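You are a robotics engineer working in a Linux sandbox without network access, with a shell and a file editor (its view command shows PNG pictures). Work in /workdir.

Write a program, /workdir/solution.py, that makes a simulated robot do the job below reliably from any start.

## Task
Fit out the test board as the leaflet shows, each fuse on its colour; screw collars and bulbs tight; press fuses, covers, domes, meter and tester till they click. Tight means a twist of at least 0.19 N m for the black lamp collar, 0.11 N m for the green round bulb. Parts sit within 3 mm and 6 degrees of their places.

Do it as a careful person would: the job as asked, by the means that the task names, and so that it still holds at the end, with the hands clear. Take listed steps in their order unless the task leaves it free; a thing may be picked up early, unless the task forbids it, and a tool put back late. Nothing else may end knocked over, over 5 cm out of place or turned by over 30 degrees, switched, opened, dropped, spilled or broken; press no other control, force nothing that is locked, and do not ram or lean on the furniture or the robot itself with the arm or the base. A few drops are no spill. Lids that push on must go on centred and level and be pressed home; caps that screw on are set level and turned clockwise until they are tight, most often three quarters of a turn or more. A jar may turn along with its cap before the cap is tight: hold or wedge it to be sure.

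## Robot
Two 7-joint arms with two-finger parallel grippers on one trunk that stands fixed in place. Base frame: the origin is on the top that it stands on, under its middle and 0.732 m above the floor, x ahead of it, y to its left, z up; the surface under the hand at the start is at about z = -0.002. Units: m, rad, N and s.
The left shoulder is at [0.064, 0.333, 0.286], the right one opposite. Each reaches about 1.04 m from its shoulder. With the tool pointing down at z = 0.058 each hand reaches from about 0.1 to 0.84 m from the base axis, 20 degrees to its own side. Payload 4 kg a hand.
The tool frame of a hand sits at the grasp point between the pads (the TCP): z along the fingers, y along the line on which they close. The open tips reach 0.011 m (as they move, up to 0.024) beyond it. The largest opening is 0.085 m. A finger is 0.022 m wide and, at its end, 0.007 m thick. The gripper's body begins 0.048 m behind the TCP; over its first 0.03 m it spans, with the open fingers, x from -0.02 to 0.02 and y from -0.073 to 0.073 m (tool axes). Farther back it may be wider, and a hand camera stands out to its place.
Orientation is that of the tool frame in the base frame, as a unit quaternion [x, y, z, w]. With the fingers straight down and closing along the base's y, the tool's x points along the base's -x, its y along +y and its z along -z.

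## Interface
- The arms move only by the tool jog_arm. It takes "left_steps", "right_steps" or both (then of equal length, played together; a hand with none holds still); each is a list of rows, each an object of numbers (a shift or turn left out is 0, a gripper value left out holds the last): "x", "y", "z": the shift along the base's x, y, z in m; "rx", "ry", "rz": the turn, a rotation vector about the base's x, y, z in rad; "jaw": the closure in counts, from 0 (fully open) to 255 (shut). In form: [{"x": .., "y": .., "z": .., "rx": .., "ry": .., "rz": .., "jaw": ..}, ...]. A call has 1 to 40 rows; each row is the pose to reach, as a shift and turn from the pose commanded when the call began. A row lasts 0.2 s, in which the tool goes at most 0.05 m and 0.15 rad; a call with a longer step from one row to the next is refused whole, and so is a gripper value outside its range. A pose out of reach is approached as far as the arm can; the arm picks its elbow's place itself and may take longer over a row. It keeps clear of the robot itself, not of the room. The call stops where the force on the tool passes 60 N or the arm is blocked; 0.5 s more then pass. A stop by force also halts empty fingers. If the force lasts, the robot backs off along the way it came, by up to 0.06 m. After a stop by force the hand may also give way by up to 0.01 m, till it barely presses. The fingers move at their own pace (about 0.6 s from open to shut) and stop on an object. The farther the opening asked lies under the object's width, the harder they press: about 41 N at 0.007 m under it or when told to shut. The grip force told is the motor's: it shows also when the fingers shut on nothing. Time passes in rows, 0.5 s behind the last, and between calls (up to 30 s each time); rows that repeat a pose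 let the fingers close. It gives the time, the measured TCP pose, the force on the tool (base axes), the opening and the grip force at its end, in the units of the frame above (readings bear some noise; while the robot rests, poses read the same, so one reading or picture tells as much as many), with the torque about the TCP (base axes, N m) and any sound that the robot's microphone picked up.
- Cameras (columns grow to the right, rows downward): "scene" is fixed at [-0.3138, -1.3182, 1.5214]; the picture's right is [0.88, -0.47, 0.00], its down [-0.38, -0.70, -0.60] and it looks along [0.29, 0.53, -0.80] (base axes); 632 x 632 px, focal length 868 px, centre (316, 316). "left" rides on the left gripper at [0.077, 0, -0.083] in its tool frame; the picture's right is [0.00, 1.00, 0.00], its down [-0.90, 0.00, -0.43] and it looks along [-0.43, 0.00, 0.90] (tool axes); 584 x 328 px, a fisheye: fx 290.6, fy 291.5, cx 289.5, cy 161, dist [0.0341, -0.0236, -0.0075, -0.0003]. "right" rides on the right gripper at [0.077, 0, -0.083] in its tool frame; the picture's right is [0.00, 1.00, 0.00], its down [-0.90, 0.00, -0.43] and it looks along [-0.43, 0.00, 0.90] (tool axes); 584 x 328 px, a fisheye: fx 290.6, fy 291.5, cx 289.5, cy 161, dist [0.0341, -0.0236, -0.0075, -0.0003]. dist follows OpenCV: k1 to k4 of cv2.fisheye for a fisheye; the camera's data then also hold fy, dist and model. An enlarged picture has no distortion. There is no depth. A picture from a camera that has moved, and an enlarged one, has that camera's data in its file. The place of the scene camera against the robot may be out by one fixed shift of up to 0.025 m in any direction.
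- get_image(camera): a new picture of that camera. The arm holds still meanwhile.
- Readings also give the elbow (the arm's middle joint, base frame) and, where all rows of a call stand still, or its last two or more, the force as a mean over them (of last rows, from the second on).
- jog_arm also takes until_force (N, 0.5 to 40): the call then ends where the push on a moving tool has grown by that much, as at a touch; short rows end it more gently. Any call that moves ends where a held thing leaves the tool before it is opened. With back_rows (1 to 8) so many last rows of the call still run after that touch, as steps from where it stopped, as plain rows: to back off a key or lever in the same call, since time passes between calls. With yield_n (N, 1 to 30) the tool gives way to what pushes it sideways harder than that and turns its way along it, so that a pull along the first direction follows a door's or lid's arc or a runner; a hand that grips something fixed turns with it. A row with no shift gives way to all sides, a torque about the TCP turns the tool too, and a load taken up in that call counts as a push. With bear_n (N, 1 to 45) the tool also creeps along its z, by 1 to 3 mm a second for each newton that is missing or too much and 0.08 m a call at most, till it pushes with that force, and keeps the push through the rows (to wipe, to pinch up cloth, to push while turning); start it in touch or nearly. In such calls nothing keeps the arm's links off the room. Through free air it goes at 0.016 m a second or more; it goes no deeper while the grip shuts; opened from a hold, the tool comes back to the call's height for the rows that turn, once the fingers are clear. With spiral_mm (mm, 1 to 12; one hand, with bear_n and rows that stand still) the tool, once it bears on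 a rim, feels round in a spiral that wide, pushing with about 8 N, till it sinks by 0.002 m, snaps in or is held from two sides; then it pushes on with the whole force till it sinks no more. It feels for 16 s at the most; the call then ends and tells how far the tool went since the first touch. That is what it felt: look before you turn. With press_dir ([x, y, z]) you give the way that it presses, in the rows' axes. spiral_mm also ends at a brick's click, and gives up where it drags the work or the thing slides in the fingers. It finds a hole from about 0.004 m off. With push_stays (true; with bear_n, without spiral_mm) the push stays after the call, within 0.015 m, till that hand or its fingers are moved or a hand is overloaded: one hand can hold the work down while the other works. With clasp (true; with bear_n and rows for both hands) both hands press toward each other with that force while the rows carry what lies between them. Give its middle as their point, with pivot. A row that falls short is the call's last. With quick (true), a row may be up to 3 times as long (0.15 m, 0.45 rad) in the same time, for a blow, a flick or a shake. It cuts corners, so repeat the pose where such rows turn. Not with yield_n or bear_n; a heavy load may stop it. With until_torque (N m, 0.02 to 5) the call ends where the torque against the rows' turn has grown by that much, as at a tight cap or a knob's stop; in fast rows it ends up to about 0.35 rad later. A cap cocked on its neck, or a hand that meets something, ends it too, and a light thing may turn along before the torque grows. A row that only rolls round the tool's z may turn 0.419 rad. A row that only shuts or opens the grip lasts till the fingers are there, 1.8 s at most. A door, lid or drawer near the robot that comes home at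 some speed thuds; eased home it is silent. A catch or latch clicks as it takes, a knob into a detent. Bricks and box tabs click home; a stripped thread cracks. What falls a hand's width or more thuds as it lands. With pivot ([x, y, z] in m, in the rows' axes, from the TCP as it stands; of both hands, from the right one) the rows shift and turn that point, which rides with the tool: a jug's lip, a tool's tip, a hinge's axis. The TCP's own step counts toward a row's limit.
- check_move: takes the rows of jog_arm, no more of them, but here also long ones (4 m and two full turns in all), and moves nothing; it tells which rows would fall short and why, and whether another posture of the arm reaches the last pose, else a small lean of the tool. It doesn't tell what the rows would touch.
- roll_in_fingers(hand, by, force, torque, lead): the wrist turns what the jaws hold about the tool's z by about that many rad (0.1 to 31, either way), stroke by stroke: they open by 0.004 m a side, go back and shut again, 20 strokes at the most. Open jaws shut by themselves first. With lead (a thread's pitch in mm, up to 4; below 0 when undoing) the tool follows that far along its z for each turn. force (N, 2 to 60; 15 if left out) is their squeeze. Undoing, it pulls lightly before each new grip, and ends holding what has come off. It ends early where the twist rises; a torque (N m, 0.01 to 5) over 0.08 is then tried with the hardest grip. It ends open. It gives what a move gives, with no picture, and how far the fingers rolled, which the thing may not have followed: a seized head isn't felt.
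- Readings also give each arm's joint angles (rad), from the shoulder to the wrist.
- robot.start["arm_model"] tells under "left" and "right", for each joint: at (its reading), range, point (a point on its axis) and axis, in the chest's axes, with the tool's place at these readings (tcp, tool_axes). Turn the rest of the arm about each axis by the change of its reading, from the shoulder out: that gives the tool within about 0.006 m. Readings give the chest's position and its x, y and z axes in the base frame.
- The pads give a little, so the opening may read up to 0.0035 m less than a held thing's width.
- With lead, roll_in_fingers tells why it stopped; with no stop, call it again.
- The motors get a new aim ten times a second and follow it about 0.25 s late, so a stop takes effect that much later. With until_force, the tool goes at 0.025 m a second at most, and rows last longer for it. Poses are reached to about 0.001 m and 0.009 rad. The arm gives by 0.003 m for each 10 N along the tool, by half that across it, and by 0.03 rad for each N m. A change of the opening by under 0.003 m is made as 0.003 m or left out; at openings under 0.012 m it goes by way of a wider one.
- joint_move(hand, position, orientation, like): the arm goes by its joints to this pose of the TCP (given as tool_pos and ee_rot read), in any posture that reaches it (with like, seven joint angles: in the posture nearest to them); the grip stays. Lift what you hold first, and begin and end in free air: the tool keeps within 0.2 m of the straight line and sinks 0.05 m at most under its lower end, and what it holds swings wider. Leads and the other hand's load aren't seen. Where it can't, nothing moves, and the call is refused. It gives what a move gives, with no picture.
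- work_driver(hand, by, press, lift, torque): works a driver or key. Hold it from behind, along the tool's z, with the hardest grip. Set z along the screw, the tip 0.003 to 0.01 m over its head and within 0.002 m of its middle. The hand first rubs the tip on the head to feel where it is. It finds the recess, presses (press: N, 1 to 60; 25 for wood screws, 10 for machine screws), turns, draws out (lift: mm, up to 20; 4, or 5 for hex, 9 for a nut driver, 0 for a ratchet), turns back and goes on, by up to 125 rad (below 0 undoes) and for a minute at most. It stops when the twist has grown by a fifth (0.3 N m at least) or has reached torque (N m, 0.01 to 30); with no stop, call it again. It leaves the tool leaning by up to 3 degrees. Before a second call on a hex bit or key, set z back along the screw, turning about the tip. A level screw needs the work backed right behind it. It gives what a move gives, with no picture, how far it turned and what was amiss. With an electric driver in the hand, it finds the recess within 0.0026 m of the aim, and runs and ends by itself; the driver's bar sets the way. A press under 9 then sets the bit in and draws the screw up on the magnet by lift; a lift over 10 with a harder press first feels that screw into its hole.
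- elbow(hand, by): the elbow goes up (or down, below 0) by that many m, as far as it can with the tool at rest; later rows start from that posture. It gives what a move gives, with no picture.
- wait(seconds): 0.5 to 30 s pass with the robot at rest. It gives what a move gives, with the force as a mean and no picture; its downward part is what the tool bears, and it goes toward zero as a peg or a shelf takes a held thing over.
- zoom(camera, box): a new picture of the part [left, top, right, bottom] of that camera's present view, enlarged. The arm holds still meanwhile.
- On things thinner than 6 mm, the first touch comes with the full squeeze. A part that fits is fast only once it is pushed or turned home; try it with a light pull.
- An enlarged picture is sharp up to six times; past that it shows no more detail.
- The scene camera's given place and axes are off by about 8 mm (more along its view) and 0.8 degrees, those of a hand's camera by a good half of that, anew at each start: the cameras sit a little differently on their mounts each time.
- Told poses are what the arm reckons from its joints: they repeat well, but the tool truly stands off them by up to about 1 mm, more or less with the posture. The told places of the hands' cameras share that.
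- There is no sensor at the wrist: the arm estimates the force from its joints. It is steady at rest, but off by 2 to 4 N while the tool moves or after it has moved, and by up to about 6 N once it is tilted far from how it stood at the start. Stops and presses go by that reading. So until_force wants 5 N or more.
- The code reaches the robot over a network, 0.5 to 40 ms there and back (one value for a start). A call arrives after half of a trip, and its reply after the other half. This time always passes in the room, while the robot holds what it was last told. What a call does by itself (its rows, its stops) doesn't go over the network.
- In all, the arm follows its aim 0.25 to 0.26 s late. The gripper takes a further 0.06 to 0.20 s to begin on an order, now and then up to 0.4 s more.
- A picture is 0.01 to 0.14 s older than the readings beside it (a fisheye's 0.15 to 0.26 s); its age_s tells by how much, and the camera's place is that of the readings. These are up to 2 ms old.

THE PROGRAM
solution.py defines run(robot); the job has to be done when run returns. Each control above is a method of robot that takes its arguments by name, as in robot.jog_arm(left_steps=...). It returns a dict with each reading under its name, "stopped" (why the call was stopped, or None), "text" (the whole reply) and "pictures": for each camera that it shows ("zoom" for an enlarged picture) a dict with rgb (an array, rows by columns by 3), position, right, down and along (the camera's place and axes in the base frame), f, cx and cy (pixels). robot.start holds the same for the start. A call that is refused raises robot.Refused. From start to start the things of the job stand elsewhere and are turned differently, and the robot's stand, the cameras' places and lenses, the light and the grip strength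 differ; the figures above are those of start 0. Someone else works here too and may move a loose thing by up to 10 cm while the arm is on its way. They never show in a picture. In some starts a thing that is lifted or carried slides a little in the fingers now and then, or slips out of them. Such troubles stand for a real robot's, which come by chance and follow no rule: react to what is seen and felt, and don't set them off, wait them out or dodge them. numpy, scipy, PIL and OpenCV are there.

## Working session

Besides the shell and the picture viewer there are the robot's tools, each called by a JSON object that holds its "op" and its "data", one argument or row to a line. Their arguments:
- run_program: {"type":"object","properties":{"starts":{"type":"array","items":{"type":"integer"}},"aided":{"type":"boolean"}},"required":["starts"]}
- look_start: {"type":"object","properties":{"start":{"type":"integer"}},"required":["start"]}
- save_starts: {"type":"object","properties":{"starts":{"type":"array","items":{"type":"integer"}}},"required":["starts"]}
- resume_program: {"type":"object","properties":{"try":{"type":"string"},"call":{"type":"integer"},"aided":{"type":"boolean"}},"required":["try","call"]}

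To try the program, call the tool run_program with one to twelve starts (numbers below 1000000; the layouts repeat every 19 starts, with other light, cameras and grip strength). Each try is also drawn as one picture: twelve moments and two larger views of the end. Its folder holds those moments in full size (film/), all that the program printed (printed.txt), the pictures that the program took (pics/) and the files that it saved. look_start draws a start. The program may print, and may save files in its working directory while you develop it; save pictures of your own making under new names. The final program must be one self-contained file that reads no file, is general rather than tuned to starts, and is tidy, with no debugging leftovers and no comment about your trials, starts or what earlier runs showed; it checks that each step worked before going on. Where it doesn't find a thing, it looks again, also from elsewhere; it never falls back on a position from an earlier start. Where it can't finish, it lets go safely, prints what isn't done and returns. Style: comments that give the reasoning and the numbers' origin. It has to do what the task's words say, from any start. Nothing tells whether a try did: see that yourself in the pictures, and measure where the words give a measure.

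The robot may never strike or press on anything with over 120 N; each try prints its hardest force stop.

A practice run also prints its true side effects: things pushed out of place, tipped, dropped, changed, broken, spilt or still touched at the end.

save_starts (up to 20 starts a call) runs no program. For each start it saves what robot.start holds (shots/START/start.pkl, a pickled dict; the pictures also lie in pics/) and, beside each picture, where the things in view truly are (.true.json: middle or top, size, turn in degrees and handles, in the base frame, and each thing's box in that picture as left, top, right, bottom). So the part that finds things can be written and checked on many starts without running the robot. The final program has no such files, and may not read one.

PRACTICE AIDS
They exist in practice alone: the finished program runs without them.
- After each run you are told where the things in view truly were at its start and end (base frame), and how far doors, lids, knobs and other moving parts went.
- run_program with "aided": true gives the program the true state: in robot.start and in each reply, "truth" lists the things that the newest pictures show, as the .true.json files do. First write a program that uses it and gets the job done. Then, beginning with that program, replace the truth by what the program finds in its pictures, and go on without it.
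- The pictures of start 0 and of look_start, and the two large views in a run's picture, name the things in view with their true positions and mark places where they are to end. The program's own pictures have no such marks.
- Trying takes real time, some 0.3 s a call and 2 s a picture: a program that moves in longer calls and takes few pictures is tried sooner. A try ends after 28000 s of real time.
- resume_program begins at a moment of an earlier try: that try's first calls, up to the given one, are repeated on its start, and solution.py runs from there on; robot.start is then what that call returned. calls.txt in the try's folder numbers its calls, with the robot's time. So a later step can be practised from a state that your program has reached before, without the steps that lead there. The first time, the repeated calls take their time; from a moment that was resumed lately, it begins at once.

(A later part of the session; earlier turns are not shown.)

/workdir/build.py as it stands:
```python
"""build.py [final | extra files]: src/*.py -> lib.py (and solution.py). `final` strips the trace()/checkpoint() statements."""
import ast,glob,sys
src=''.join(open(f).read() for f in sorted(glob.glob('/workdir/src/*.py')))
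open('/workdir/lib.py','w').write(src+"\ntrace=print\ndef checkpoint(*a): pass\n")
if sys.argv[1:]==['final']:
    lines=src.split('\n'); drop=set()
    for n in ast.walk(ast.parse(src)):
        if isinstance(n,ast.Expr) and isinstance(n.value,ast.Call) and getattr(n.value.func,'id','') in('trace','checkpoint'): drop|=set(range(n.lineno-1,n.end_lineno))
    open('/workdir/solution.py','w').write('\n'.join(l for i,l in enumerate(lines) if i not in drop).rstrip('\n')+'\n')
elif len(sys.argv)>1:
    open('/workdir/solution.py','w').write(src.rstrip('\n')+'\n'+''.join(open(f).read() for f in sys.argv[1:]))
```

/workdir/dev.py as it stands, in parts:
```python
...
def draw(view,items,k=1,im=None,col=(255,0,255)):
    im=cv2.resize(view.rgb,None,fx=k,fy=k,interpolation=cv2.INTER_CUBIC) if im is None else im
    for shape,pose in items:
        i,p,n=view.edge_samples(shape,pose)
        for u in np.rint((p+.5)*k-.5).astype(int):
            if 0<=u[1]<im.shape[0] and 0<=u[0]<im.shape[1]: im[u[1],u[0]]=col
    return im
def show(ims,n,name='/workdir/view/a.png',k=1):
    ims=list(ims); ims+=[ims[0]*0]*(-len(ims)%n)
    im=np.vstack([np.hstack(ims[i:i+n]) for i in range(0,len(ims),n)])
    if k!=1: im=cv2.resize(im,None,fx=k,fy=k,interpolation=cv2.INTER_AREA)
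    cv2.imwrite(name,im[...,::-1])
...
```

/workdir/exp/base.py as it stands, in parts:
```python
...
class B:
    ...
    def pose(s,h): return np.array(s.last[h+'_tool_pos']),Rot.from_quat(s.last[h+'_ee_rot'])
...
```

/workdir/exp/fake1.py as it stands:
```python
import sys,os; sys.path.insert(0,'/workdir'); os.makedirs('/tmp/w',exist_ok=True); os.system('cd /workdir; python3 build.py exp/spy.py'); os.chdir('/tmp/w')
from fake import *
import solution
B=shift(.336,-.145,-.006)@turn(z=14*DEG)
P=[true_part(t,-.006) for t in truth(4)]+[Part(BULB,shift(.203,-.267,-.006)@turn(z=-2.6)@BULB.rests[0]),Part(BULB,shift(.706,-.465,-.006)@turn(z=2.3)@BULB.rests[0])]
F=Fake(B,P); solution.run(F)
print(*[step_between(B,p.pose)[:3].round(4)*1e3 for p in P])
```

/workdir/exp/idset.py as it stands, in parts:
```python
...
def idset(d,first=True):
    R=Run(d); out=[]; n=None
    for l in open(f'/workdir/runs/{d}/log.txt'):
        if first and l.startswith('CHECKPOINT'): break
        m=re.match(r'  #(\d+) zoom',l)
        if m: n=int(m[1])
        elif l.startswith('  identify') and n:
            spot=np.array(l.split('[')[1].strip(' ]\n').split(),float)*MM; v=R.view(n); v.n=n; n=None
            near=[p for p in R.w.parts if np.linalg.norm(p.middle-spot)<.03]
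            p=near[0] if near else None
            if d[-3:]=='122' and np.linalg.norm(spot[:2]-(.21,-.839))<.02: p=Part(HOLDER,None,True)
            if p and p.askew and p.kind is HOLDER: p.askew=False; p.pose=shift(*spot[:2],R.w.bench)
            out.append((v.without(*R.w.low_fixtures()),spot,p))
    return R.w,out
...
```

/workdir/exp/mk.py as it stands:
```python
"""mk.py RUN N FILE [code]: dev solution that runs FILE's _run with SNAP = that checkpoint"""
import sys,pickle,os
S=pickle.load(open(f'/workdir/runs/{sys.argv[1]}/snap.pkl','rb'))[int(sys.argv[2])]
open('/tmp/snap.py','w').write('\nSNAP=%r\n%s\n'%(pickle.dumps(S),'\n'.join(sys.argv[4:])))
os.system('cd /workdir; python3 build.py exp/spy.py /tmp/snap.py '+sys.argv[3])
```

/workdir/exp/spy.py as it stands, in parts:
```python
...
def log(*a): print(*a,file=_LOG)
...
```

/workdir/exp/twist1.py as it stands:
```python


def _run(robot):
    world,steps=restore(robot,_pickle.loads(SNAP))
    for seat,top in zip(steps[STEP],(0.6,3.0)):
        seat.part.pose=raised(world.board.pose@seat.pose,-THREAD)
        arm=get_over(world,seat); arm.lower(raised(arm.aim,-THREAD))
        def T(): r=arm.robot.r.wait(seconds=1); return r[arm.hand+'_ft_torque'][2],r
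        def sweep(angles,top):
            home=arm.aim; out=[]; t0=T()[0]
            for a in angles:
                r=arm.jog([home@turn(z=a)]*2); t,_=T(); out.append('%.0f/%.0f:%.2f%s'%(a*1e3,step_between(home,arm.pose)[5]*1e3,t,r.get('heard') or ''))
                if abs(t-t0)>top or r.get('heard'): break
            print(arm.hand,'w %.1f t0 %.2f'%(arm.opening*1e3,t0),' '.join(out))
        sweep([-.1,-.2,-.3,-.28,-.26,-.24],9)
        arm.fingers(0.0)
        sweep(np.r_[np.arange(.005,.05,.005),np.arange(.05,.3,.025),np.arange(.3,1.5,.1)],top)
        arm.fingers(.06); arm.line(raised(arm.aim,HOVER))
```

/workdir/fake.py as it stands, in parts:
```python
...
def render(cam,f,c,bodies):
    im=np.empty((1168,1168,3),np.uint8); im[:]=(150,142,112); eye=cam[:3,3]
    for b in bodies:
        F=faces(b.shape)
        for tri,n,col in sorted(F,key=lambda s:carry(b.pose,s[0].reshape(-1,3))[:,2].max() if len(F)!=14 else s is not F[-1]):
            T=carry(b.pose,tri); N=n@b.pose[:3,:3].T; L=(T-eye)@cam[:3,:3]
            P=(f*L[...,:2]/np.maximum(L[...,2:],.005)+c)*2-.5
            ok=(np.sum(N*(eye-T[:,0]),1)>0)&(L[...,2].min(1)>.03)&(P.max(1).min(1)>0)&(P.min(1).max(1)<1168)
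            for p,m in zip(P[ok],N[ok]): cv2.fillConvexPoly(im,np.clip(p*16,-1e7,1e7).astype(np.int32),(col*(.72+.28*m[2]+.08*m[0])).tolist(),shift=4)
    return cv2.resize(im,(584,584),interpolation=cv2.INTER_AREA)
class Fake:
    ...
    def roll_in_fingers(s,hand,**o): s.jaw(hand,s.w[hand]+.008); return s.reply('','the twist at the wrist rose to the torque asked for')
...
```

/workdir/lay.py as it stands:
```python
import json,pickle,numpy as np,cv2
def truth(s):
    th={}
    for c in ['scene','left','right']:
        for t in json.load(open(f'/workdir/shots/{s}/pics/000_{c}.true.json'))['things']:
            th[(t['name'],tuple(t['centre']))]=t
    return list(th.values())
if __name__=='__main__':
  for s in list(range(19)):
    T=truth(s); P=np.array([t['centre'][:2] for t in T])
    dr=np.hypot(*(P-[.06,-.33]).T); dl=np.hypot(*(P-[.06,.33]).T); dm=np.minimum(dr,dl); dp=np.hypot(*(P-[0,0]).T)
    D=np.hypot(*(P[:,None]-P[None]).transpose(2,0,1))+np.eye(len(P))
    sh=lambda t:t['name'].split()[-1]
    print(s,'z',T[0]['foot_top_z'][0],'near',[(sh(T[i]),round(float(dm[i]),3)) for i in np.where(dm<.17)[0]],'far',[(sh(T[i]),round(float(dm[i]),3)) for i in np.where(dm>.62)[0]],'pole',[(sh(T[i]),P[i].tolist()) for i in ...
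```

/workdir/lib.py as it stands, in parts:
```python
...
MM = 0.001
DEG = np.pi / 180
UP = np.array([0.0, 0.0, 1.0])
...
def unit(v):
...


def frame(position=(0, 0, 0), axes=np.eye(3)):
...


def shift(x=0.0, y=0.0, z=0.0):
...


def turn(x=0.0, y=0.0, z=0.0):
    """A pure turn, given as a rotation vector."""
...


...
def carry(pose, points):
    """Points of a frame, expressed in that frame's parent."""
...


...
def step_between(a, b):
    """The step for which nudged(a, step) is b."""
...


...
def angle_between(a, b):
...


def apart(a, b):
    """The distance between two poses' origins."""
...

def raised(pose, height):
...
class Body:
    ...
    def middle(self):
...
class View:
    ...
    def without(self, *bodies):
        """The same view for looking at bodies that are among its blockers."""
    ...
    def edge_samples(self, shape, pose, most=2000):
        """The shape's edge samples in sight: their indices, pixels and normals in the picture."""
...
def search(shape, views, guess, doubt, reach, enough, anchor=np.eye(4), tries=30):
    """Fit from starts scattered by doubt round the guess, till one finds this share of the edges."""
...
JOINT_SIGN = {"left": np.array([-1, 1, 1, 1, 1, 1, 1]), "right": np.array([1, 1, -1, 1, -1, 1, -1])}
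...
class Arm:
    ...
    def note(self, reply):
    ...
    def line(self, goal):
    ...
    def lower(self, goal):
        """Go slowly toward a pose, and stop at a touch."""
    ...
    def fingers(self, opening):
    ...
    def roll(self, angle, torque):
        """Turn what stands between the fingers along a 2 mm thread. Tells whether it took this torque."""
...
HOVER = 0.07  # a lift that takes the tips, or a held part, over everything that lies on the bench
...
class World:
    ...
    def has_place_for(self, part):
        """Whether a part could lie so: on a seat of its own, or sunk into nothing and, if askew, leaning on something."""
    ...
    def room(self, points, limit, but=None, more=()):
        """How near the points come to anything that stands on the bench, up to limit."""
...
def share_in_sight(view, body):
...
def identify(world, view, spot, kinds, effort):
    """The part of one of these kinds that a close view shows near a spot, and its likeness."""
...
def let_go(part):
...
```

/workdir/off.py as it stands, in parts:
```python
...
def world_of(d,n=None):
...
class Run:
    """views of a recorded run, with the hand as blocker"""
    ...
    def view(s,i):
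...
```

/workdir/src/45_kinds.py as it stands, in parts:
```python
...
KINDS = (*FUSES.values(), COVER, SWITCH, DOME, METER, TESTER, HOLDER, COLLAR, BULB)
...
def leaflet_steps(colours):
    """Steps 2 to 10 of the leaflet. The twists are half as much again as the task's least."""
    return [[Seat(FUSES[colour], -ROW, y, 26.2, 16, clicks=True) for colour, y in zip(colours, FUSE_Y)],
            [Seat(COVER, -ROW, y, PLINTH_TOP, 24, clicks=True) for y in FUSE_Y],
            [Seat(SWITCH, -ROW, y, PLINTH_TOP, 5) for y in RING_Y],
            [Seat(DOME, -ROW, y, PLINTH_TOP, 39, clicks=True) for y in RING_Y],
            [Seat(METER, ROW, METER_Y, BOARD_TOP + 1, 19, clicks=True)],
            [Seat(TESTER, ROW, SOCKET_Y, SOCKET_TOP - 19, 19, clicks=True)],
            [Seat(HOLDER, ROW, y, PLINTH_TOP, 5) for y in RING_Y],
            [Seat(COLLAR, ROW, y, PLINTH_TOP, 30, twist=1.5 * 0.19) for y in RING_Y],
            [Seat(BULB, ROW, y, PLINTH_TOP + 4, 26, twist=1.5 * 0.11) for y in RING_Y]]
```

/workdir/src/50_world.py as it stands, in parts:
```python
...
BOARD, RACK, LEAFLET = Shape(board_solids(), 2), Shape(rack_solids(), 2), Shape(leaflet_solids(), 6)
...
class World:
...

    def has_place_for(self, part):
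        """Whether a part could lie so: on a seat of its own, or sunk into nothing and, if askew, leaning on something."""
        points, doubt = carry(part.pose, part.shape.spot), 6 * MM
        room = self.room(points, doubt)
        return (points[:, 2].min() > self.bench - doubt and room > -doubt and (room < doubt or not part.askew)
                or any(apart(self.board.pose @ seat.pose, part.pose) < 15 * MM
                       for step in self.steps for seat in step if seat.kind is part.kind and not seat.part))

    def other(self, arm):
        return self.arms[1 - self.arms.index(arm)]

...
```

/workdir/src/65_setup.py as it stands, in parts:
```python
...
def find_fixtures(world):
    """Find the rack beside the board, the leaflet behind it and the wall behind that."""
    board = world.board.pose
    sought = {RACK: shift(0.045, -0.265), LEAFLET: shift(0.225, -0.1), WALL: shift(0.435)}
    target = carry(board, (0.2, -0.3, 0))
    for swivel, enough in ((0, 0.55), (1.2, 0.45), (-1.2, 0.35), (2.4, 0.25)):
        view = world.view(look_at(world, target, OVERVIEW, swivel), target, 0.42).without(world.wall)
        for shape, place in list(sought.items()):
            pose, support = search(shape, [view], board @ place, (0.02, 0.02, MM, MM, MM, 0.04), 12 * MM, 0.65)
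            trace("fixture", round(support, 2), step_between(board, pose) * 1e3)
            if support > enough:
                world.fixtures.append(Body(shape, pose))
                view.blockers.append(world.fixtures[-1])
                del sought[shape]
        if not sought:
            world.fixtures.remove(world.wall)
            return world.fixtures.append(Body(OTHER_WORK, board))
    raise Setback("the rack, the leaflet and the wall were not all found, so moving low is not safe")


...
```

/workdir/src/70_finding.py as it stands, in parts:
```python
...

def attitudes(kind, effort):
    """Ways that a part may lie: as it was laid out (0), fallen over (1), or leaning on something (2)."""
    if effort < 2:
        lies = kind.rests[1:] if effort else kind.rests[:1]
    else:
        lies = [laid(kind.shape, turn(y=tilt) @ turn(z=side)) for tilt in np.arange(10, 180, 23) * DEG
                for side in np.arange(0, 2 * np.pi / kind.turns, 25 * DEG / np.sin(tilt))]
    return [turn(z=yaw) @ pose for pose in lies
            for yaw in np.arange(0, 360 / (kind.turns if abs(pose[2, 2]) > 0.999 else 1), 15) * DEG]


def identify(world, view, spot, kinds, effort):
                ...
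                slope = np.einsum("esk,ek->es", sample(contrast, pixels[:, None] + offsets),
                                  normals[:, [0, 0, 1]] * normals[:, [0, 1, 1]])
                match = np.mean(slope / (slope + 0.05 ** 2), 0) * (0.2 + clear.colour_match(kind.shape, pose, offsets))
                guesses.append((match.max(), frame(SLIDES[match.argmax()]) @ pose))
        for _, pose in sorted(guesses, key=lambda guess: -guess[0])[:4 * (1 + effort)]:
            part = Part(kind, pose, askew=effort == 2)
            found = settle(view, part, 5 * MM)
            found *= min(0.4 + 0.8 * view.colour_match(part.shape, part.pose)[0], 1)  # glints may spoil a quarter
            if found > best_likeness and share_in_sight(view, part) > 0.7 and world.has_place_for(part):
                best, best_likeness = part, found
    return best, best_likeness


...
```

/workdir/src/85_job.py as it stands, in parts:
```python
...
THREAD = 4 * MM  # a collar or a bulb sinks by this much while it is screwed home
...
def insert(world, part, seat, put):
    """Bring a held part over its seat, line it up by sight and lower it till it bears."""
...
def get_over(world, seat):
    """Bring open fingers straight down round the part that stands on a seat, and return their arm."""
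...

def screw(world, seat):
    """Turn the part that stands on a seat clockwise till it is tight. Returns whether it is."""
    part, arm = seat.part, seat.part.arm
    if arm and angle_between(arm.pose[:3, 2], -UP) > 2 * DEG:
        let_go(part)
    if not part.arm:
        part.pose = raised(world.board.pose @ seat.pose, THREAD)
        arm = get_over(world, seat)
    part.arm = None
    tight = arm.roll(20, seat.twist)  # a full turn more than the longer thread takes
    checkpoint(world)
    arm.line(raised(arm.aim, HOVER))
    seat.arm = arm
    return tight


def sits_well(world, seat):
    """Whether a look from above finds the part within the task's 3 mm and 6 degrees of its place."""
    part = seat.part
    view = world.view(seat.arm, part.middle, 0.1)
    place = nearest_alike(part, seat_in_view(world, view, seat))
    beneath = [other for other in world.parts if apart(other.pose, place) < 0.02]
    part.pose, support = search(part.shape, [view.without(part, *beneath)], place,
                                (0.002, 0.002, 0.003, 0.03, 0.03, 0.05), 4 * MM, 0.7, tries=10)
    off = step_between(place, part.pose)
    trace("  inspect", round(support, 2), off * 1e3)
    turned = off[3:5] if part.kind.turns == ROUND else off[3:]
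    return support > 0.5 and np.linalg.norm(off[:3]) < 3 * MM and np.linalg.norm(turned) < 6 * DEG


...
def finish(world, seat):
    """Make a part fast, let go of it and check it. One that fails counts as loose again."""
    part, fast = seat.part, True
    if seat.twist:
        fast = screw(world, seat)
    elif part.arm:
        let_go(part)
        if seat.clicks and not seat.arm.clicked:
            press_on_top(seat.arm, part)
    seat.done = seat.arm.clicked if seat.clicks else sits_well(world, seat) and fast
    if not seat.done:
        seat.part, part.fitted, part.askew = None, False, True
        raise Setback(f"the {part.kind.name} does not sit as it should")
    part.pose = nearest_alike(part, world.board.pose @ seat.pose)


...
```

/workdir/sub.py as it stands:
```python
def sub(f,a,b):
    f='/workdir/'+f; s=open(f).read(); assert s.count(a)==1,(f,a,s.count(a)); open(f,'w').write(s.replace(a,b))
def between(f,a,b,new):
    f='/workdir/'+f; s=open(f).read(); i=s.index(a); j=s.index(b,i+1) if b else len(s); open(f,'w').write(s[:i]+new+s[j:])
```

{"op": "resume_program", "data": {
  "try": "018_start126",
  "call": 584
}}

```text
start 126: the program ran to its end; ended at 1375 s after 136 calls; force stops 0; side effects: none; picture: runs/019_start126/film.png
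truly, at the start (base frame, m): porcelain tumbler switch middle [0.483, -0.097, 0.018], turned -134.0 degrees; porcelain lamp holder middle [0.157, -0.343, 0.013], turned -143.0 degrees; porcelain tumbler switch middle [0.597, 0.154, 0.018], turned 134.0 degrees; porcelain lamp holder middle [0.286, -0.503, 0.013], turned -4.0 degrees; red cartridge fuse middle [0.358, 0.132, 0.008], turned -88.0 degrees; yellow cartridge fuse middle [0.456, 0.105, 0.008], turned 121.0 degrees; blue cartridge fuse middle [0.163, -0.092, 0.008], turned -133.0 degrees; porcelain fuse cover middle [0.577, 0.074, 0.013], turned 114.0 degrees; porcelain fuse cover middle [0.162, 0.155, 0.013], turned 152.0 degrees; porcelain fuse cover middle [0.501, 0.371, 0.013], turned -133.0 degrees; brown switch dome middle [0.338, 0.233, 0.01], turned 108.0 degrees; brown switch dome middle [0.508, -0.656, 0.01], turned 70.0 degrees; square volt meter middle [0.501, -0.009, 0.014], turned 98.0 degrees; orange socket tester middle [0.19, -0.227, 0.019], turned -19.0 degrees; black lamp collar middle [0.479, -0.539, 0.012], turned -138.0 degrees; black lamp collar middle [0.162, -0.544, 0.012], turned 124.0 degrees
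truly, at the end (base frame, m): porcelain tumbler switch middle [0.283, -0.293, 0.042], turned -89.0 degrees; porcelain lamp holder middle [0.386, -0.29, 0.037], turned 161.0 degrees; porcelain tumbler switch middle [0.281, -0.208, 0.042], turned 91.0 degrees; porcelain lamp holder middle [0.384, -0.205, 0.037], turned 87.0 degrees; red cartridge fuse middle [0.277, -0.005, 0.034], turned -89.0 degrees; yellow cartridge fuse middle [0.278, -0.063, 0.034], turned 91.0 degrees; blue cartridge fuse middle [0.279, -0.121, 0.034], turned -89.0 degrees; porcelain fuse cover middle [0.277, -0.005, 0.037], turned 91.0 degrees; porcelain fuse cover middle [0.278, -0.063, 0.037], turned 91.0 degrees; porcelain fuse cover middle [0.279, -0.121, 0.037], turned 91.0 degrees; brown switch dome middle [0.282, -0.293, 0.034], turned 47.0 degrees; brown switch dome middle [0.281, -0.207, 0.034], turned 161.0 degrees; square volt meter middle [0.381, -0.018, 0.032], turned -89.0 degrees; orange socket tester middle [0.383, -0.103, 0.041], turned -89.0 degrees; black lamp collar middle [0.385, -0.205, 0.036], turned -91.0 degrees; black lamp collar middle [0.386, -0.291, 0.036], turned -167.0 degrees
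right w 54.8 t0 -0.09 -100/-97:0.04 -200/-200:0.03 -300/-298:-0.15 -280/-280:-0.13 -260/-263:-0.12 -240/-239:0.00
right w 43.9 t0 -0.04 5/1:-0.02 10/5:0.18 15/8:0.20 20/8:0.18 25/21:0.19 30/21:0.21 35/21:0.21 40/35:0.19 45/37:0.21 50/37:0.19 75/67:0.21 100/88:0.48 125/90:1.00
right w 54.5 t0 -0.15 -100/-99:-0.11 -200/-199:-0.11 -300/-296:-0.04 -280/-279:-0.06 -260/-261:-0.02 -240/-244:0.01
right w 44.6 t0 0.00 5/1:0.17 10/1:0.17 15/5:0.18 20/18:0.16 25/18:0.15 30/22:0.13 35/24:0.15 40/31:0.16 45/37:0.15 50/39:0.15 75/69:0.06 100/89:0.24 125/94:0.78 150/143:1.11 175/162:1.04 200/189:0.96 225/221:1.09 250/246:0.98 275/275:1.01 300/293:0.85 400/406:0.51 500/501:0.65 600/596:1.05 700/700:0.96 800/802:0.78 900/898:1.05 1000/995:1.08 1100/1104:0.85 1200/1201:0.70 1300/1296:1.14 1400/1394:1.32
```

```bash
cd /workdir && python3 - <<'EOF'
s=open('exp/twist1.py').read(); i=s.index("        sweep([-.1")
open('exp/twist2.py','w').write(s[:i]+'''        if top<1:
            arm.fingers(0.0)
            sweep(np.arange(.02,.5,.02),.8)
            sweep(-np.arange(.04,.6,.04),2)
            sweep(np.arange(.03,.9,.03),.9)
            sweep([-.4,-.8][:1],2); sweep([-.4],2)
            arm.fingers(.055)
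        else:
            r=arm.note(robot.roll_in_fingers(hand=arm.hand,by=-20,force=20,torque=1.0,lead=-2)); print(r['stopped'],arm.opening,arm.pose[:3,3]*1e3,[l for l in r['text'].split('\\n') if 'roll' in l or 'stroke' in l],[k for k in r if not k.startswith(('left','right'))])
            arm.lower(raised(arm.aim,-.02)); print(arm.pose[:3,3]*1e3)
        r=arm.note(robot.roll_in_fingers(hand=arm.hand,by=20,force=20,torque=.55,lead=2)); print(r['stopped'],[l for l in r['text'].split('\\n') if 'roll' in l or 'stroke' in l],arm.joints)
        if abs(arm.joints[6])>2: arm.line(arm.aim@turn(z=np.sign(arm.joints[6]*JOINT_SIGN[arm.hand][6])*-1.0))
        arm.fingers(0.0); sweep(np.arange(.02,.5,.02),.8)
        arm.fingers(.06); arm.line(raised(arm.aim,HOVER))
''')
EOF
python3 exp/mk.py 018_start126 441 exp/twist2.py STEP=7
```

```text
(no output)
```

{"op": "resume_program", "data": {
  "try": "018_start126",
  "call": 441
}}

```text
start 126: the program ran to its end; ended at 1154 s after 125 calls; force stops 0; side effects: none; picture: runs/020_start126/film.png
truly, at the start (base frame, m): porcelain tumbler switch middle [0.483, -0.097, 0.018], turned -134.0 degrees; porcelain lamp holder middle [0.157, -0.343, 0.013], turned -143.0 degrees; porcelain tumbler switch middle [0.597, 0.154, 0.018], turned 134.0 degrees; porcelain lamp holder middle [0.286, -0.503, 0.013], turned -4.0 degrees; red cartridge fuse middle [0.358, 0.132, 0.008], turned -88.0 degrees; yellow cartridge fuse middle [0.456, 0.105, 0.008], turned 121.0 degrees; blue cartridge fuse middle [0.163, -0.092, 0.008], turned -133.0 degrees; porcelain fuse cover middle [0.577, 0.074, 0.013], turned 114.0 degrees; porcelain fuse cover middle [0.162, 0.155, 0.013], turned 152.0 degrees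; porcelain fuse cover middle [0.501, 0.371, 0.013], turned -133.0 degrees; brown switch dome middle [0.338, 0.233, 0.01], turned 108.0 degrees; brown switch dome middle [0.508, -0.656, 0.01], turned 70.0 degrees; square volt meter middle [0.501, -0.009, 0.014], turned 98.0 degrees; orange socket tester middle [0.19, -0.227, 0.019], turned -19.0 degrees; black lamp collar middle [0.479, -0.539, 0.012], turned -138.0 degrees; black lamp collar middle [0.162, -0.544, 0.012], turned 124.0 degrees
truly, at the end (base frame, m): porcelain tumbler switch middle [0.283, -0.293, 0.042], turned -89.0 degrees; porcelain lamp holder middle [0.387, -0.292, 0.037], turned 157.0 degrees; porcelain tumbler switch middle [0.281, -0.208, 0.042], turned 91.0 degrees; porcelain lamp holder middle [0.385, -0.206, 0.037], turned 86.0 degrees; red cartridge fuse middle [0.277, -0.005, 0.034], turned -89.0 degrees; yellow cartridge fuse middle [0.278, -0.063, 0.034], turned 91.0 degrees; blue cartridge fuse middle [0.279, -0.121, 0.034], turned -89.0 degrees; porcelain fuse cover middle [0.277, -0.005, 0.037], turned 91.0 degrees; porcelain fuse cover middle [0.278, -0.063, 0.037], turned 91.0 degrees; porcelain fuse cover middle [0.279, -0.121, 0.037], turned 91.0 degrees; brown switch dome middle [0.282, -0.293, 0.034], turned 47.0 degrees; brown switch dome middle [0.281, -0.207, 0.034], turned 161.0 degrees; square volt meter middle [0.381, -0.018, 0.032], turned -89.0 degrees; orange socket tester middle [0.383, -0.103, 0.041], turned -89.0 degrees; black lamp collar middle [0.385, -0.205, 0.036], turned -95.0 degrees; black lamp collar middle [0.386, -0.291, 0.036], turned -117.0 degrees
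right w 42.9 t0 -0.19 20/9:0.09 40/27:0.14 60/47:0.04 80/69:0.08 100/87:0.16 120/99:0.30 140/131:0.65
right w 42.2 t0 0.59 -40/-11:-0.32 -80/-73:-0.57 -120/-121:-0.47 -160/-160:-0.52 -200/-196:-0.42 -240/-241:-0.28 -280/-282:-0.15 -320/-327:-0.02 -360/-364:-0.13 -400/-403:-0.15 -440/-449:-0.15 -480/-485:-0.17 -520/-524:-0.16 -560/-565:-0.18
right w 42.9 t0 -0.16 30/23:-0.06 60/46:-0.12 90/77:-0.15 120/107:-0.11 150/138:-0.03 180/165:-0.08 210/192:-0.07 240/225:-0.09 270/258:-0.12 300/282:0.00 330/311:-0.04 360/341:-0.01 390/368:0.03 420/420:0.13 450/449:0.22 480/481:0.39 510/511:0.23 540/535:0.40 570/547:0.85
right w 42.9 t0 0.84 -400/-357:-0.25
right w 42.9 t0 -0.20 -400/-408:-0.18
the twist at the wrist rose to the torque asked for ['fingers rolled: 0.541', 'strokes: 2'] [ 0.2   0.52 -0.23  2.17  0.28  0.47  0.53]
right w 42.9 t0 -0.01 20/0:0.44 40/3:0.96
it has come off its thread and is still held 0.0429 [ 386.4 -291.    71.6] ['fingers rolled: -13.439', 'strokes: 5'] ['stopped', 'text', 't', 'chest position', 'chest axes', 'fingers rolled', 'strokes', 'pictures']
[ 386.4 -291.4   66.5]
the twist at the wrist rose to the torque asked for ['fingers rolled: 12.374', 'strokes: 6'] [-0.28  0.55 -0.52  2.21  0.55  0.5   1.12]
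right w 43.6 t0 -0.23 20/7:0.12 40/10:0.64
```

```bash
cd /workdir
cat > /tmp/e.py <<'EOF'
import sys; sys.path.insert(0,'/workdir')
from sub import *
sub('src/45_kinds.py',"The twists are half as much again as the task's least.","To the task's twists comes twice the 0.17 N m by which a reading may be off.")
sub('src/45_kinds.py',"twist=1.5 * 0.19","twist=0.19 + 0.35")
sub('src/45_kinds.py',"twist=1.5 * 0.11","twist=0.11 + 0.35")
between('src/85_job.py','def screw','def sits_well','''def screw(world, seat, sense):
    """Screw the part on a seat tight (sense 1) or off again (-1). Returns whether it took the seat's twist."""
    part = seat.part
    if part.arm and angle_between(part.arm.pose[:3, 2], -UP) > 2 * DEG:
        let_go(part)
    if not part.arm:
        part.pose = raised(world.board.pose @ seat.pose, THREAD)
        seat.arm = get_over(world, seat)
    arm, part.arm = seat.arm, None
    tight = arm.roll(20 * sense, seat.twist * (1 if sense > 0 else 2))  # a full turn more than the longer thread takes
    arm.fingers(max(arm.opening, part.kind.holds[0].opening))
    arm.line(raised(arm.aim, HOVER))
    return tight


''')
sub('src/85_job.py',"fast = screw(world, seat)","fast = screw(world, seat, 1)")
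sub('src/85_job.py','''    if not seat.done:
        seat.part,''','''    if not seat.done:
        if seat.twist:
            screw(world, seat, -1)
        seat.part,''')
EOF
python3 /tmp/e.py; cat > exp/t19.py <<'EOF'
import sys; sys.path.insert(0,'/workdir')
from exp.idset import *
T={};F=[]
for d in RUNS:
    w,L=idset(d); w.parts=[]
    for v,spot,p in L:
        q,lk=identify(w,v,spot,KINDS,0)
        if p and q and q.kind is p.kind: T.setdefault(p.kind.name,[]).append(round(lk,2))
        elif p: print('MISS',d,v.n,p.kind.name,q and q.kind.name,round(lk,2))
        elif q: F.append((round(float(lk),2),q.kind.name,d[-3:],v.n))
for k in T: print(k,np.sort(T[k])[:4])
print(sorted(F)[::-1][:8])
EOF
(python3 exp/t19.py > /tmp/t19.txt 2>&1 &) ; sleep 3; timeout 500 python3 exp/fake1.py 2>&1 | tail -5 | cut -c1-700; grep -A12 Traceback /tmp/w/log.txt | tail; cat /tmp/t19.txt
```

```text
Giving up: the rack, the leaflet and the wall were not all found, so moving low is not safe
Not done: blue fuse, yellow fuse, red fuse, fuse cover, fuse cover, fuse cover, switch, switch, switch dome, switch dome, meter, tester, lamp holder, lamp holder, lamp collar, lamp collar, bulb, bulb
[313.6 398.    0. ] [ 114.7 -391.4    0. ] [185.2 184.7   0. ] [  17.4 -359.9    0. ] [174.6 476.9   0.1] [196.1 253.1   0.1] [-37.8 377.4   0.1] [-37.  268.9   0. ] [ 54.8 339.8   0. ] [-239.4  366.8    0. ] [207.6 340.9   0. ] [ -26.9 -496.2    0. ] [ 160.9 -185.4    0. ] [-230.2 -208.8   -1.1] [135.6 -71.9   0. ] [  65.6 -530.6    0. ] [-123.6  -75.5   10.6] [ 298.6 -432.3   10.6]
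```

```bash
cd /workdir && sed -i 's/if len(F)!=14 else s is not F\[-1\])/if b.shape is not LEAFLET else (s is not F[-1] and s is not F[-2]))/' fake.py && timeout 550 python3 exp/fake1.py 2>&1 | tail -5 | cut -c1-700; grep -A12 Traceback /tmp/w/log.txt | tail; cat /tmp/t19.txt
```

```text
MISS 018_start114 71 bulb yellow fuse 0.3
MISS 018_start126 77 bulb yellow fuse 0.27
meter [0.8  0.87 0.88 0.91]
switch dome [0.64 0.7  0.71 0.72]
fuse cover [0.84 0.89 0.93 0.93]
switch [0.74 0.76 0.76 0.79]
blue fuse [0.75 0.78 0.78 0.79]
yellow fuse [0.75 0.77 0.79 0.79]
red fuse [0.74 0.76 0.77 0.78]
lamp collar [0.77 0.82 0.83 0.84]
tester [0.3  0.31 0.78 0.8 ]
bulb [0.23 0.24 0.75 0.75]
lamp holder [0.81 0.83 0.84 0.85]
[(0.6, 'fuse cover', '122', 77), (0.59, 'fuse cover', '122', 71), (0.53, 'fuse cover', '122', 85), (0.52, 'fuse cover', '122', 80), (0.51, 'fuse cover', '122', 75), (0.5, 'fuse cover', '122', 76), (0.5, 'fuse cover', '122', 74), (0.49, 'fuse cover', '122', 118)]
```

```bash
cd /workdir && grep -v "^  #" /tmp/w/log.txt | grep -E "^==|SETB|CHECK|NOTE|hunt" | tail -12 | cut -c1-140; cat > /tmp/t.py <<'EOF'
import sys; sys.path.insert(0,'/workdir')
from exp.idset import *
ims=[]
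for d,ns in (('114',[71]),('126',[77]),('122',[77,71])):
    w,L=idset('018_start'+d); w.parts=[]
    for v,spot,p in L:
        if v.n in ns:
            q,lk=identify(w,v,spot,KINDS,0); q=p or q; ims.append(draw(v,[(q.shape,q.pose)])); print(d,v.n,w.has_place_for(q),share_in_sight(v,q),w.room(carry(q.pose,q.shape.spot),.01))
show(ims,4,k=.6)
EOF
python3 /tmp/t.py
```

```text
SETBACK the lamp holder does not sit as it should
CHECKPOINT 643 cpu 375 real 369
hunt 0 [104. -53.   0.] ['lamp holder']
hunt 1 [104. -61.   0.] ['lamp holder']
hunt 2 [  32. -193.    0.] ['lamp holder']
hunt 3 [-112.  -49.    0.] ['lamp holder']
hunt 4 [104. -61.   0.] ['lamp holder']
hunt 5 [-248.  499.    0.] ['lamp holder']
hunt 6 [232. 555.   0.] ['lamp holder']
hunt 7 [  48. -193.    0.] ['lamp holder']
hunt 8 [-112.   51.    0.] ['lamp holder']
hunt 9 [ -68. -193.    0.] ['lamp holder']
114 71 False 1.0 -0.012541135319824787
126 77 True 1.0 -0.00365408481689658
122 71 True 1.0 0.01
122 77 True 1.0 0.01
```

View /workdir/view/a.png

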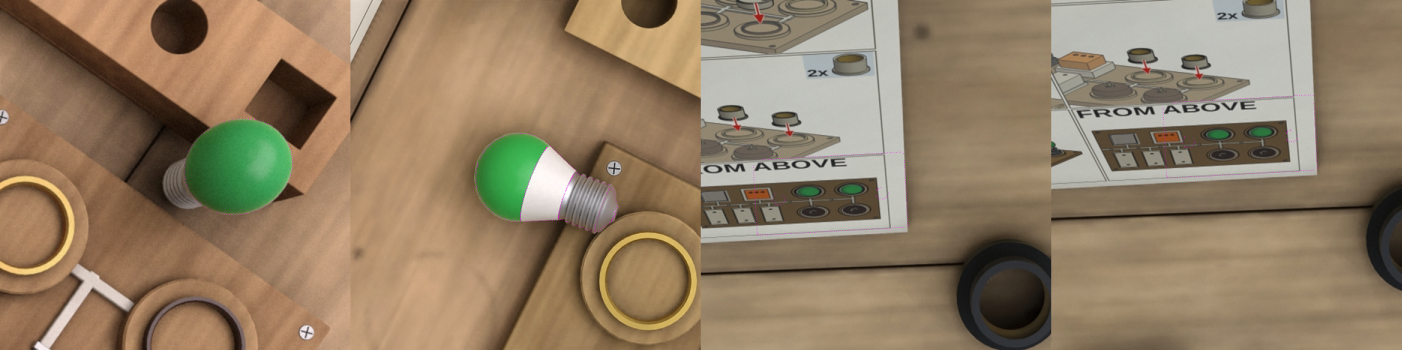

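```bash
cd /workdir && grep "^fixture" runs/01[78]_*/log.txt | awk '{gsub(/\[/,"[ "); if ($4>150 && $4<350) print}' | cut -c6-110; grep -E "inspect" /tmp/w/log.txt | tail -3; cat > /tmp/t.py <<'EOF'
import sys,re; sys.path.insert(0,'/workdir')
from off import *
R=Run('018_start122',60); L=open('runs/018_start122/log.txt').read(); n=int(re.findall(r'#(\d+) zoom',L[:L.index('fixture')])[-1]); v=R.view(n).without(*R.w.fixtures)
im=cv2.resize(v.rgb,None,fx=1.3,fy=1.3)
for b in R.w.fixtures[2:5]:
    for u in v.edge_samples(b.shape,b.pose)[1]: cv2.circle(im,tuple(map(int,u*1.3)),1,(255,0,255),-1)
show([im],1)
EOF
python3 /tmp/t.py
```

```text
017_start4/log.txt:fixture 0.65 [  244.62 -112.57    1.07   -0.05    0.23   35.23]
017_start5/log.txt:fixture 0.64 [  243.64 -110.7     1.09    0.23    0.04    2.67]
018_start114/log.txt:fixture 0.59 [  237.23 -106.7     0.89   -0.1    -0.08    5.56]
018_start117/log.txt:fixture 0.68 [  224.29 -136.41    1.51    0.01   -0.27   -7.67]
018_start119/log.txt:fixture 0.7 [  235.36 -117.35    1.8     0.07   -0.34   -1.3 ]
018_start121/log.txt:fixture 0.71 [ 237.54 -84.58   1.59   0.23  -0.09   8.8 ]
018_start122/log.txt:fixture 0.51 [ 236.4  -59.64  -0.23  -0.21   0.17  34.83]
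018_start122/log.txt:fixture 0.55 [ 238.5  -57.27   1.04   0.04   0.03  14.36]
018_start125/log.txt:fixture 0.74 [  227.08 -105.53    1.08    0.05    0.09   15.92]
018_start126/log.txt:fixture 0.73 [  238.6  -119.56    1.79   -0.1    -0.24    0.44]
018_start131/log.txt:fixture 0.78 [  239.29 -118.95    1.02   -0.02   -0.11   -8.4 ]
  inspect 0.79 [-0.14 -0.11 -1.13  0.27 -2.39  1.55]
  inspect 0.72 [ 1.03 -0.06 -2.98 -0.45 -1.43  0.8 ]
  inspect 0.72 [ 1.2  -0.03 -3.38 -1.13  9.22  1.67]
```

View /workdir/view/a.png

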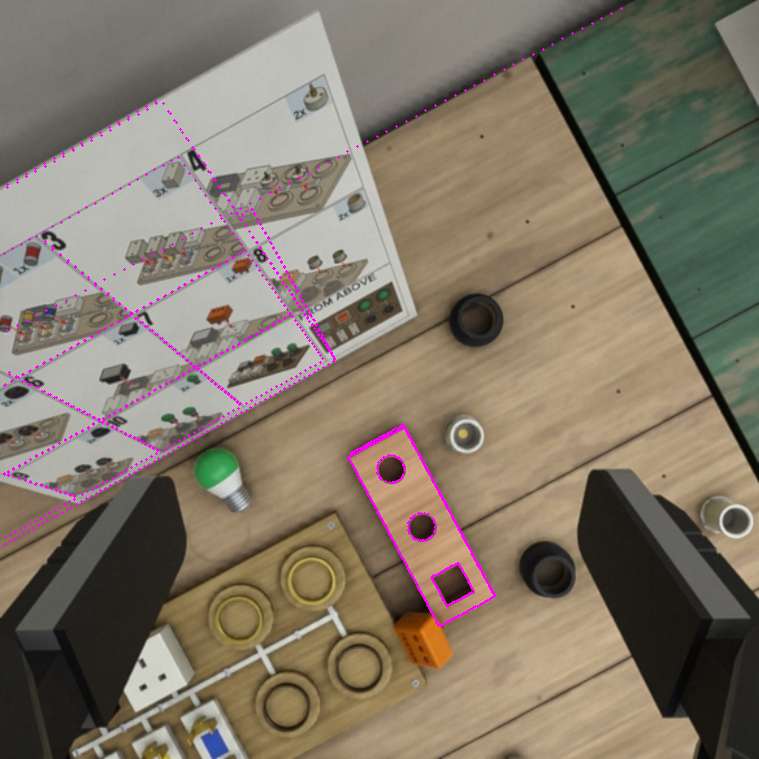

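```bash
cd /workdir && cat > /tmp/e.py <<'EOF'
import sys; sys.path.insert(0,'/workdir')
from sub import *
sub('src/65_setup.py','LEAFLET: shift(0.225, -0.1)','LEAFLET: shift(0.235, -0.12)')
sub('src/65_setup.py','''            pose, support = search(shape, [view], board @ place, (0.02, 0.02, MM, MM, MM, 0.04), 12 * MM, 0.65)
''','''            # The leaflet also fits fairly well a panel's width off, so the best of three searches counts.
            pose, support = max((search(shape, [view], board @ place @ shift(y=aside), (0.02, 0.02, MM, MM, MM, 0.04),
                                        12 * MM, 0.65, tries=15) for aside in (0, -0.05, 0.05)), key=lambda f: f[1])
''')
between('src/50_world.py','    def has_place_for','    def other','''    def has_place_for(self, part):
        """Whether a part can lie so without being sunk into the bench or anything else that is known."""
        points = carry(part.pose, part.shape.spot)
        return points[:, 2].min() > self.bench - 2 * MM and self.room(points, 0, part) > -3 * MM

    def is_on_seat(self, part):
        return any(apart(self.board.pose @ seat.pose, part.pose) < 15 * MM
                   for step in self.steps for seat in step if seat.kind is part.kind and not seat.part)

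''')
sub('src/70_finding.py','''def attitudes''','''def lies_plausibly(world, view, part):
    """Whether a part can rest so. One that is askew is first slid along the line of sight till it touches."""
    if world.is_on_seat(part) or not part.askew:
        return world.is_on_seat(part) or world.has_place_for(part)
    seen, ray = part.pose, unit(part.middle - view.pose[:3, 3])
    for depth in range(30, -30, -2):
        part.pose = frame(depth * MM * ray) @ seen
        if world.has_place_for(part):
            return world.room(carry(part.pose, part.shape.spot), 6 * MM) < 6 * MM  # it has to lean on something
    return False


def attitudes''')
sub('src/70_finding.py',"> 0.7 and world.has_place_for(part):","> 0.7 and lies_plausibly(world, view, part):")
sub('fake.py','if b.shape is not LEAFLET else','-(.002 if b.shape is not None and len(F)==4 and s is F[-1] and abs(b.shape.high[2]-.03)<.0005 else 0) if b.shape is not LEAFLET else')
EOF
python3 /tmp/e.py; cat > /tmp/t.py <<'EOF'
import sys; sys.path.insert(0,'/workdir')
from exp.idset import *
for d in RUNS:
    w,L=idset(d); P=list(w.parts)
    for v,spot,p in L:
        if p and p.askew:
            w.parts=[x for x in P if x is not p]
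            q,lk=identify(w,v,spot,[p.kind],2); print(d,v.n,p.kind.name,round(lk,2),q and (q.middle-p.middle)*1e3,p.middle*1e3,round(angle_between(p.pose[:3,2],UP)/DEG))
    R=Run(d,60); L=open(f'runs/{d}/log.txt').read(); n=int(re.findall(r'#(\d+) zoom',L[:L.index('fixture')])[-1]); v=R.view(n).without(*R.w.fixtures[2:]); B=w.board.pose; t=time.time()
    print('   leaflet',[(round(s,2),round(step_between(B,q)[1]*1e3)) for q,s in (search(LEAFLET,[v],B@shift(.235,-.12+a),(0.02, 0.02, MM, MM, MM, 0.04),12*MM,.65,tries=15) for a in (0,-.05,.05))],round(time.time()-t))
EOF
(timeout 300 python3 exp/fake1.py 2>&1 | tail -5 | cut -c1-700 > /tmp/f.txt &); sleep 3; python3 /tmp/t.py; sleep 45; cat /tmp/f.txt; grep -A14 "^== bulb right lean -102" runs/018_start126/log.txt | grep settle
```

```text
018_start114 52 bulb 0.0 None [ 259.8  -572.26   34.84] 34
018_start114 71 bulb 0.91 [ 6.    7.14 15.46] [ 259.8  -572.26   34.84] 34
   leaflet [(0.58, -107), (0.58, -107), (0.59, -107)] 2
   leaflet [(0.66, -136), (0.66, -137), (0.54, -37)] 1
   leaflet [(0.71, -117), (0.7, -117), (0.57, -17)] 2
   leaflet [(0.71, -85), (0.48, -185), (0.71, -85)] 1
018_start122 59 tester 0.85 [ 5.58 -0.46  5.98] [ 265.91 -505.06    7.99] 49
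018_start122 72 tester 0.77 [ 3.59 -1.6   4.96] [ 265.91 -505.06    7.99] 49
   leaflet [(0.66, -158), (0.66, -158), (0.53, -57)] 1
   leaflet [(0.73, -106), (0.53, -206), (0.73, -106)] 1
018_start126 53 bulb 0.78 [ 1.84 -0.27  4.06] [ 453.32 -308.16   18.28] 102
018_start126 77 bulb 0.83 [ 0.27 -0.61  4.32] [ 453.32 -308.16   18.28] 102
   leaflet [(0.73, -120), (0.73, -120), (0.58, -19)] 1
   leaflet [(0.79, -119), (0.79, -119), (0.59, -19)] 1
The board is fitted out.
[ -51.9 -137.9   21.7] [ 51.9 -52.   21.4] [-52.2 -52.1  21.6] [  52.  -138.1   21.6] [-52.3 150.1  23.8] [-52.4  92.   23.8] [-52.4  33.9  23.8] [-52.1  34.   21.7] [-52.1 150.   21.8] [-52.1  92.   21.9] [-52.1 -52.1  22. ] [ -51.9 -138.2   22.2] [ 52.  135.2  15.1] [52.  50.  17.9] [ 52.  -52.   21.7] [  52.  -138.1   21.9] [  52.4 -138.5   25.8] [ 51.9 -52.3  26. ]
  settle 0.8 [ 0.15  1.37 -0.72  4.16  1.66 -1.  ]
  settle 0.81 [  0.37  -1.22   0.71 -20.61   1.06   4.67]
```

```bash
cd /workdir && python3 -c "
from lay import truth
print([(t['centre'],t['tilt'],t['foot_top_z']) for t in truth(8) if 'tester' in t['name'] or 'red' in t['name']])
from off import *
w,_=world_of('018_start122'); print(w.bench); w,_=world_of('018_start114'); print(w.bench)"; cat > /tmp/e.py <<'EOF'
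import sys; sys.path.insert(0,'/workdir')
from sub import *
between('src/50_world.py','    def has_place_for','    def other','''    def has_place_for(self, part):
        """Whether a part can rest so: on a seat of its own, or sunk into nothing and, if askew, leaning on something."""
        points, doubt = carry(part.pose, part.shape.spot), 8 * MM
        return (points[:, 2].min() > self.bench - doubt and self.room(part.middle[None], MM) > -doubt / 2
                and (not part.askew or self.room(points, doubt) < doubt)
                or any(apart(self.board.pose @ seat.pose, part.pose) < 2 * doubt
                       for step in self.steps for seat in step if seat.kind is part.kind and not seat.part))

''')
between('src/70_finding.py','def lies_plausibly','def attitudes','')
sub('src/70_finding.py',"lies_plausibly(world, view, part)","world.has_place_for(part)")
EOF
python3 /tmp/e.py; sed -i '/leaflet/d;/R=Run(d,60)/d' /tmp/t.py; sed -i 's/,p.middle\*1e3,round/,w.room(p.middle[None],.03),round/' /tmp/t.py; python3 /tmp/t.py
```

```text
[([0.441, 0.186, 0.006], 0, [-0.005, 0.016]), ([0.272, -0.507, 0.017], 48, [-0.015, 0.05])]
-0.00765177035171399
-0.003802295450039595
018_start114 52 bulb 0.0 None 0.017848818237665667 34
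018_start114 71 bulb 0.91 [ 0.82 -0.38 -0.05] 0.017848818237665667 34
018_start122 59 tester 0.85 [ 4.79 -1.57  9.73] 0.017291806221323744 49
018_start122 72 tester 0.77 [ 0.2  -0.1   0.25] 0.017291806221323744 49
018_start126 53 bulb 0.78 [ 1.84 -0.27  4.06] 0.018661532787334928 102
018_start126 77 bulb 0.83 [ 0.01 -0.06  0.37] 0.018661532787334928 102
```

```bash
cd /workdir && python3 - <<'EOF'
from sub import *
sub('src/50_world.py',"self.room(part.middle[None], MM) > -doubt / 2","self.room(part.middle[None], doubt) > 2 * MM")
EOF
python3 build.py exp/spy.py; python3 -c "import ast;ast.parse(open('solution.py').read())"
```

```text
(no output)
```

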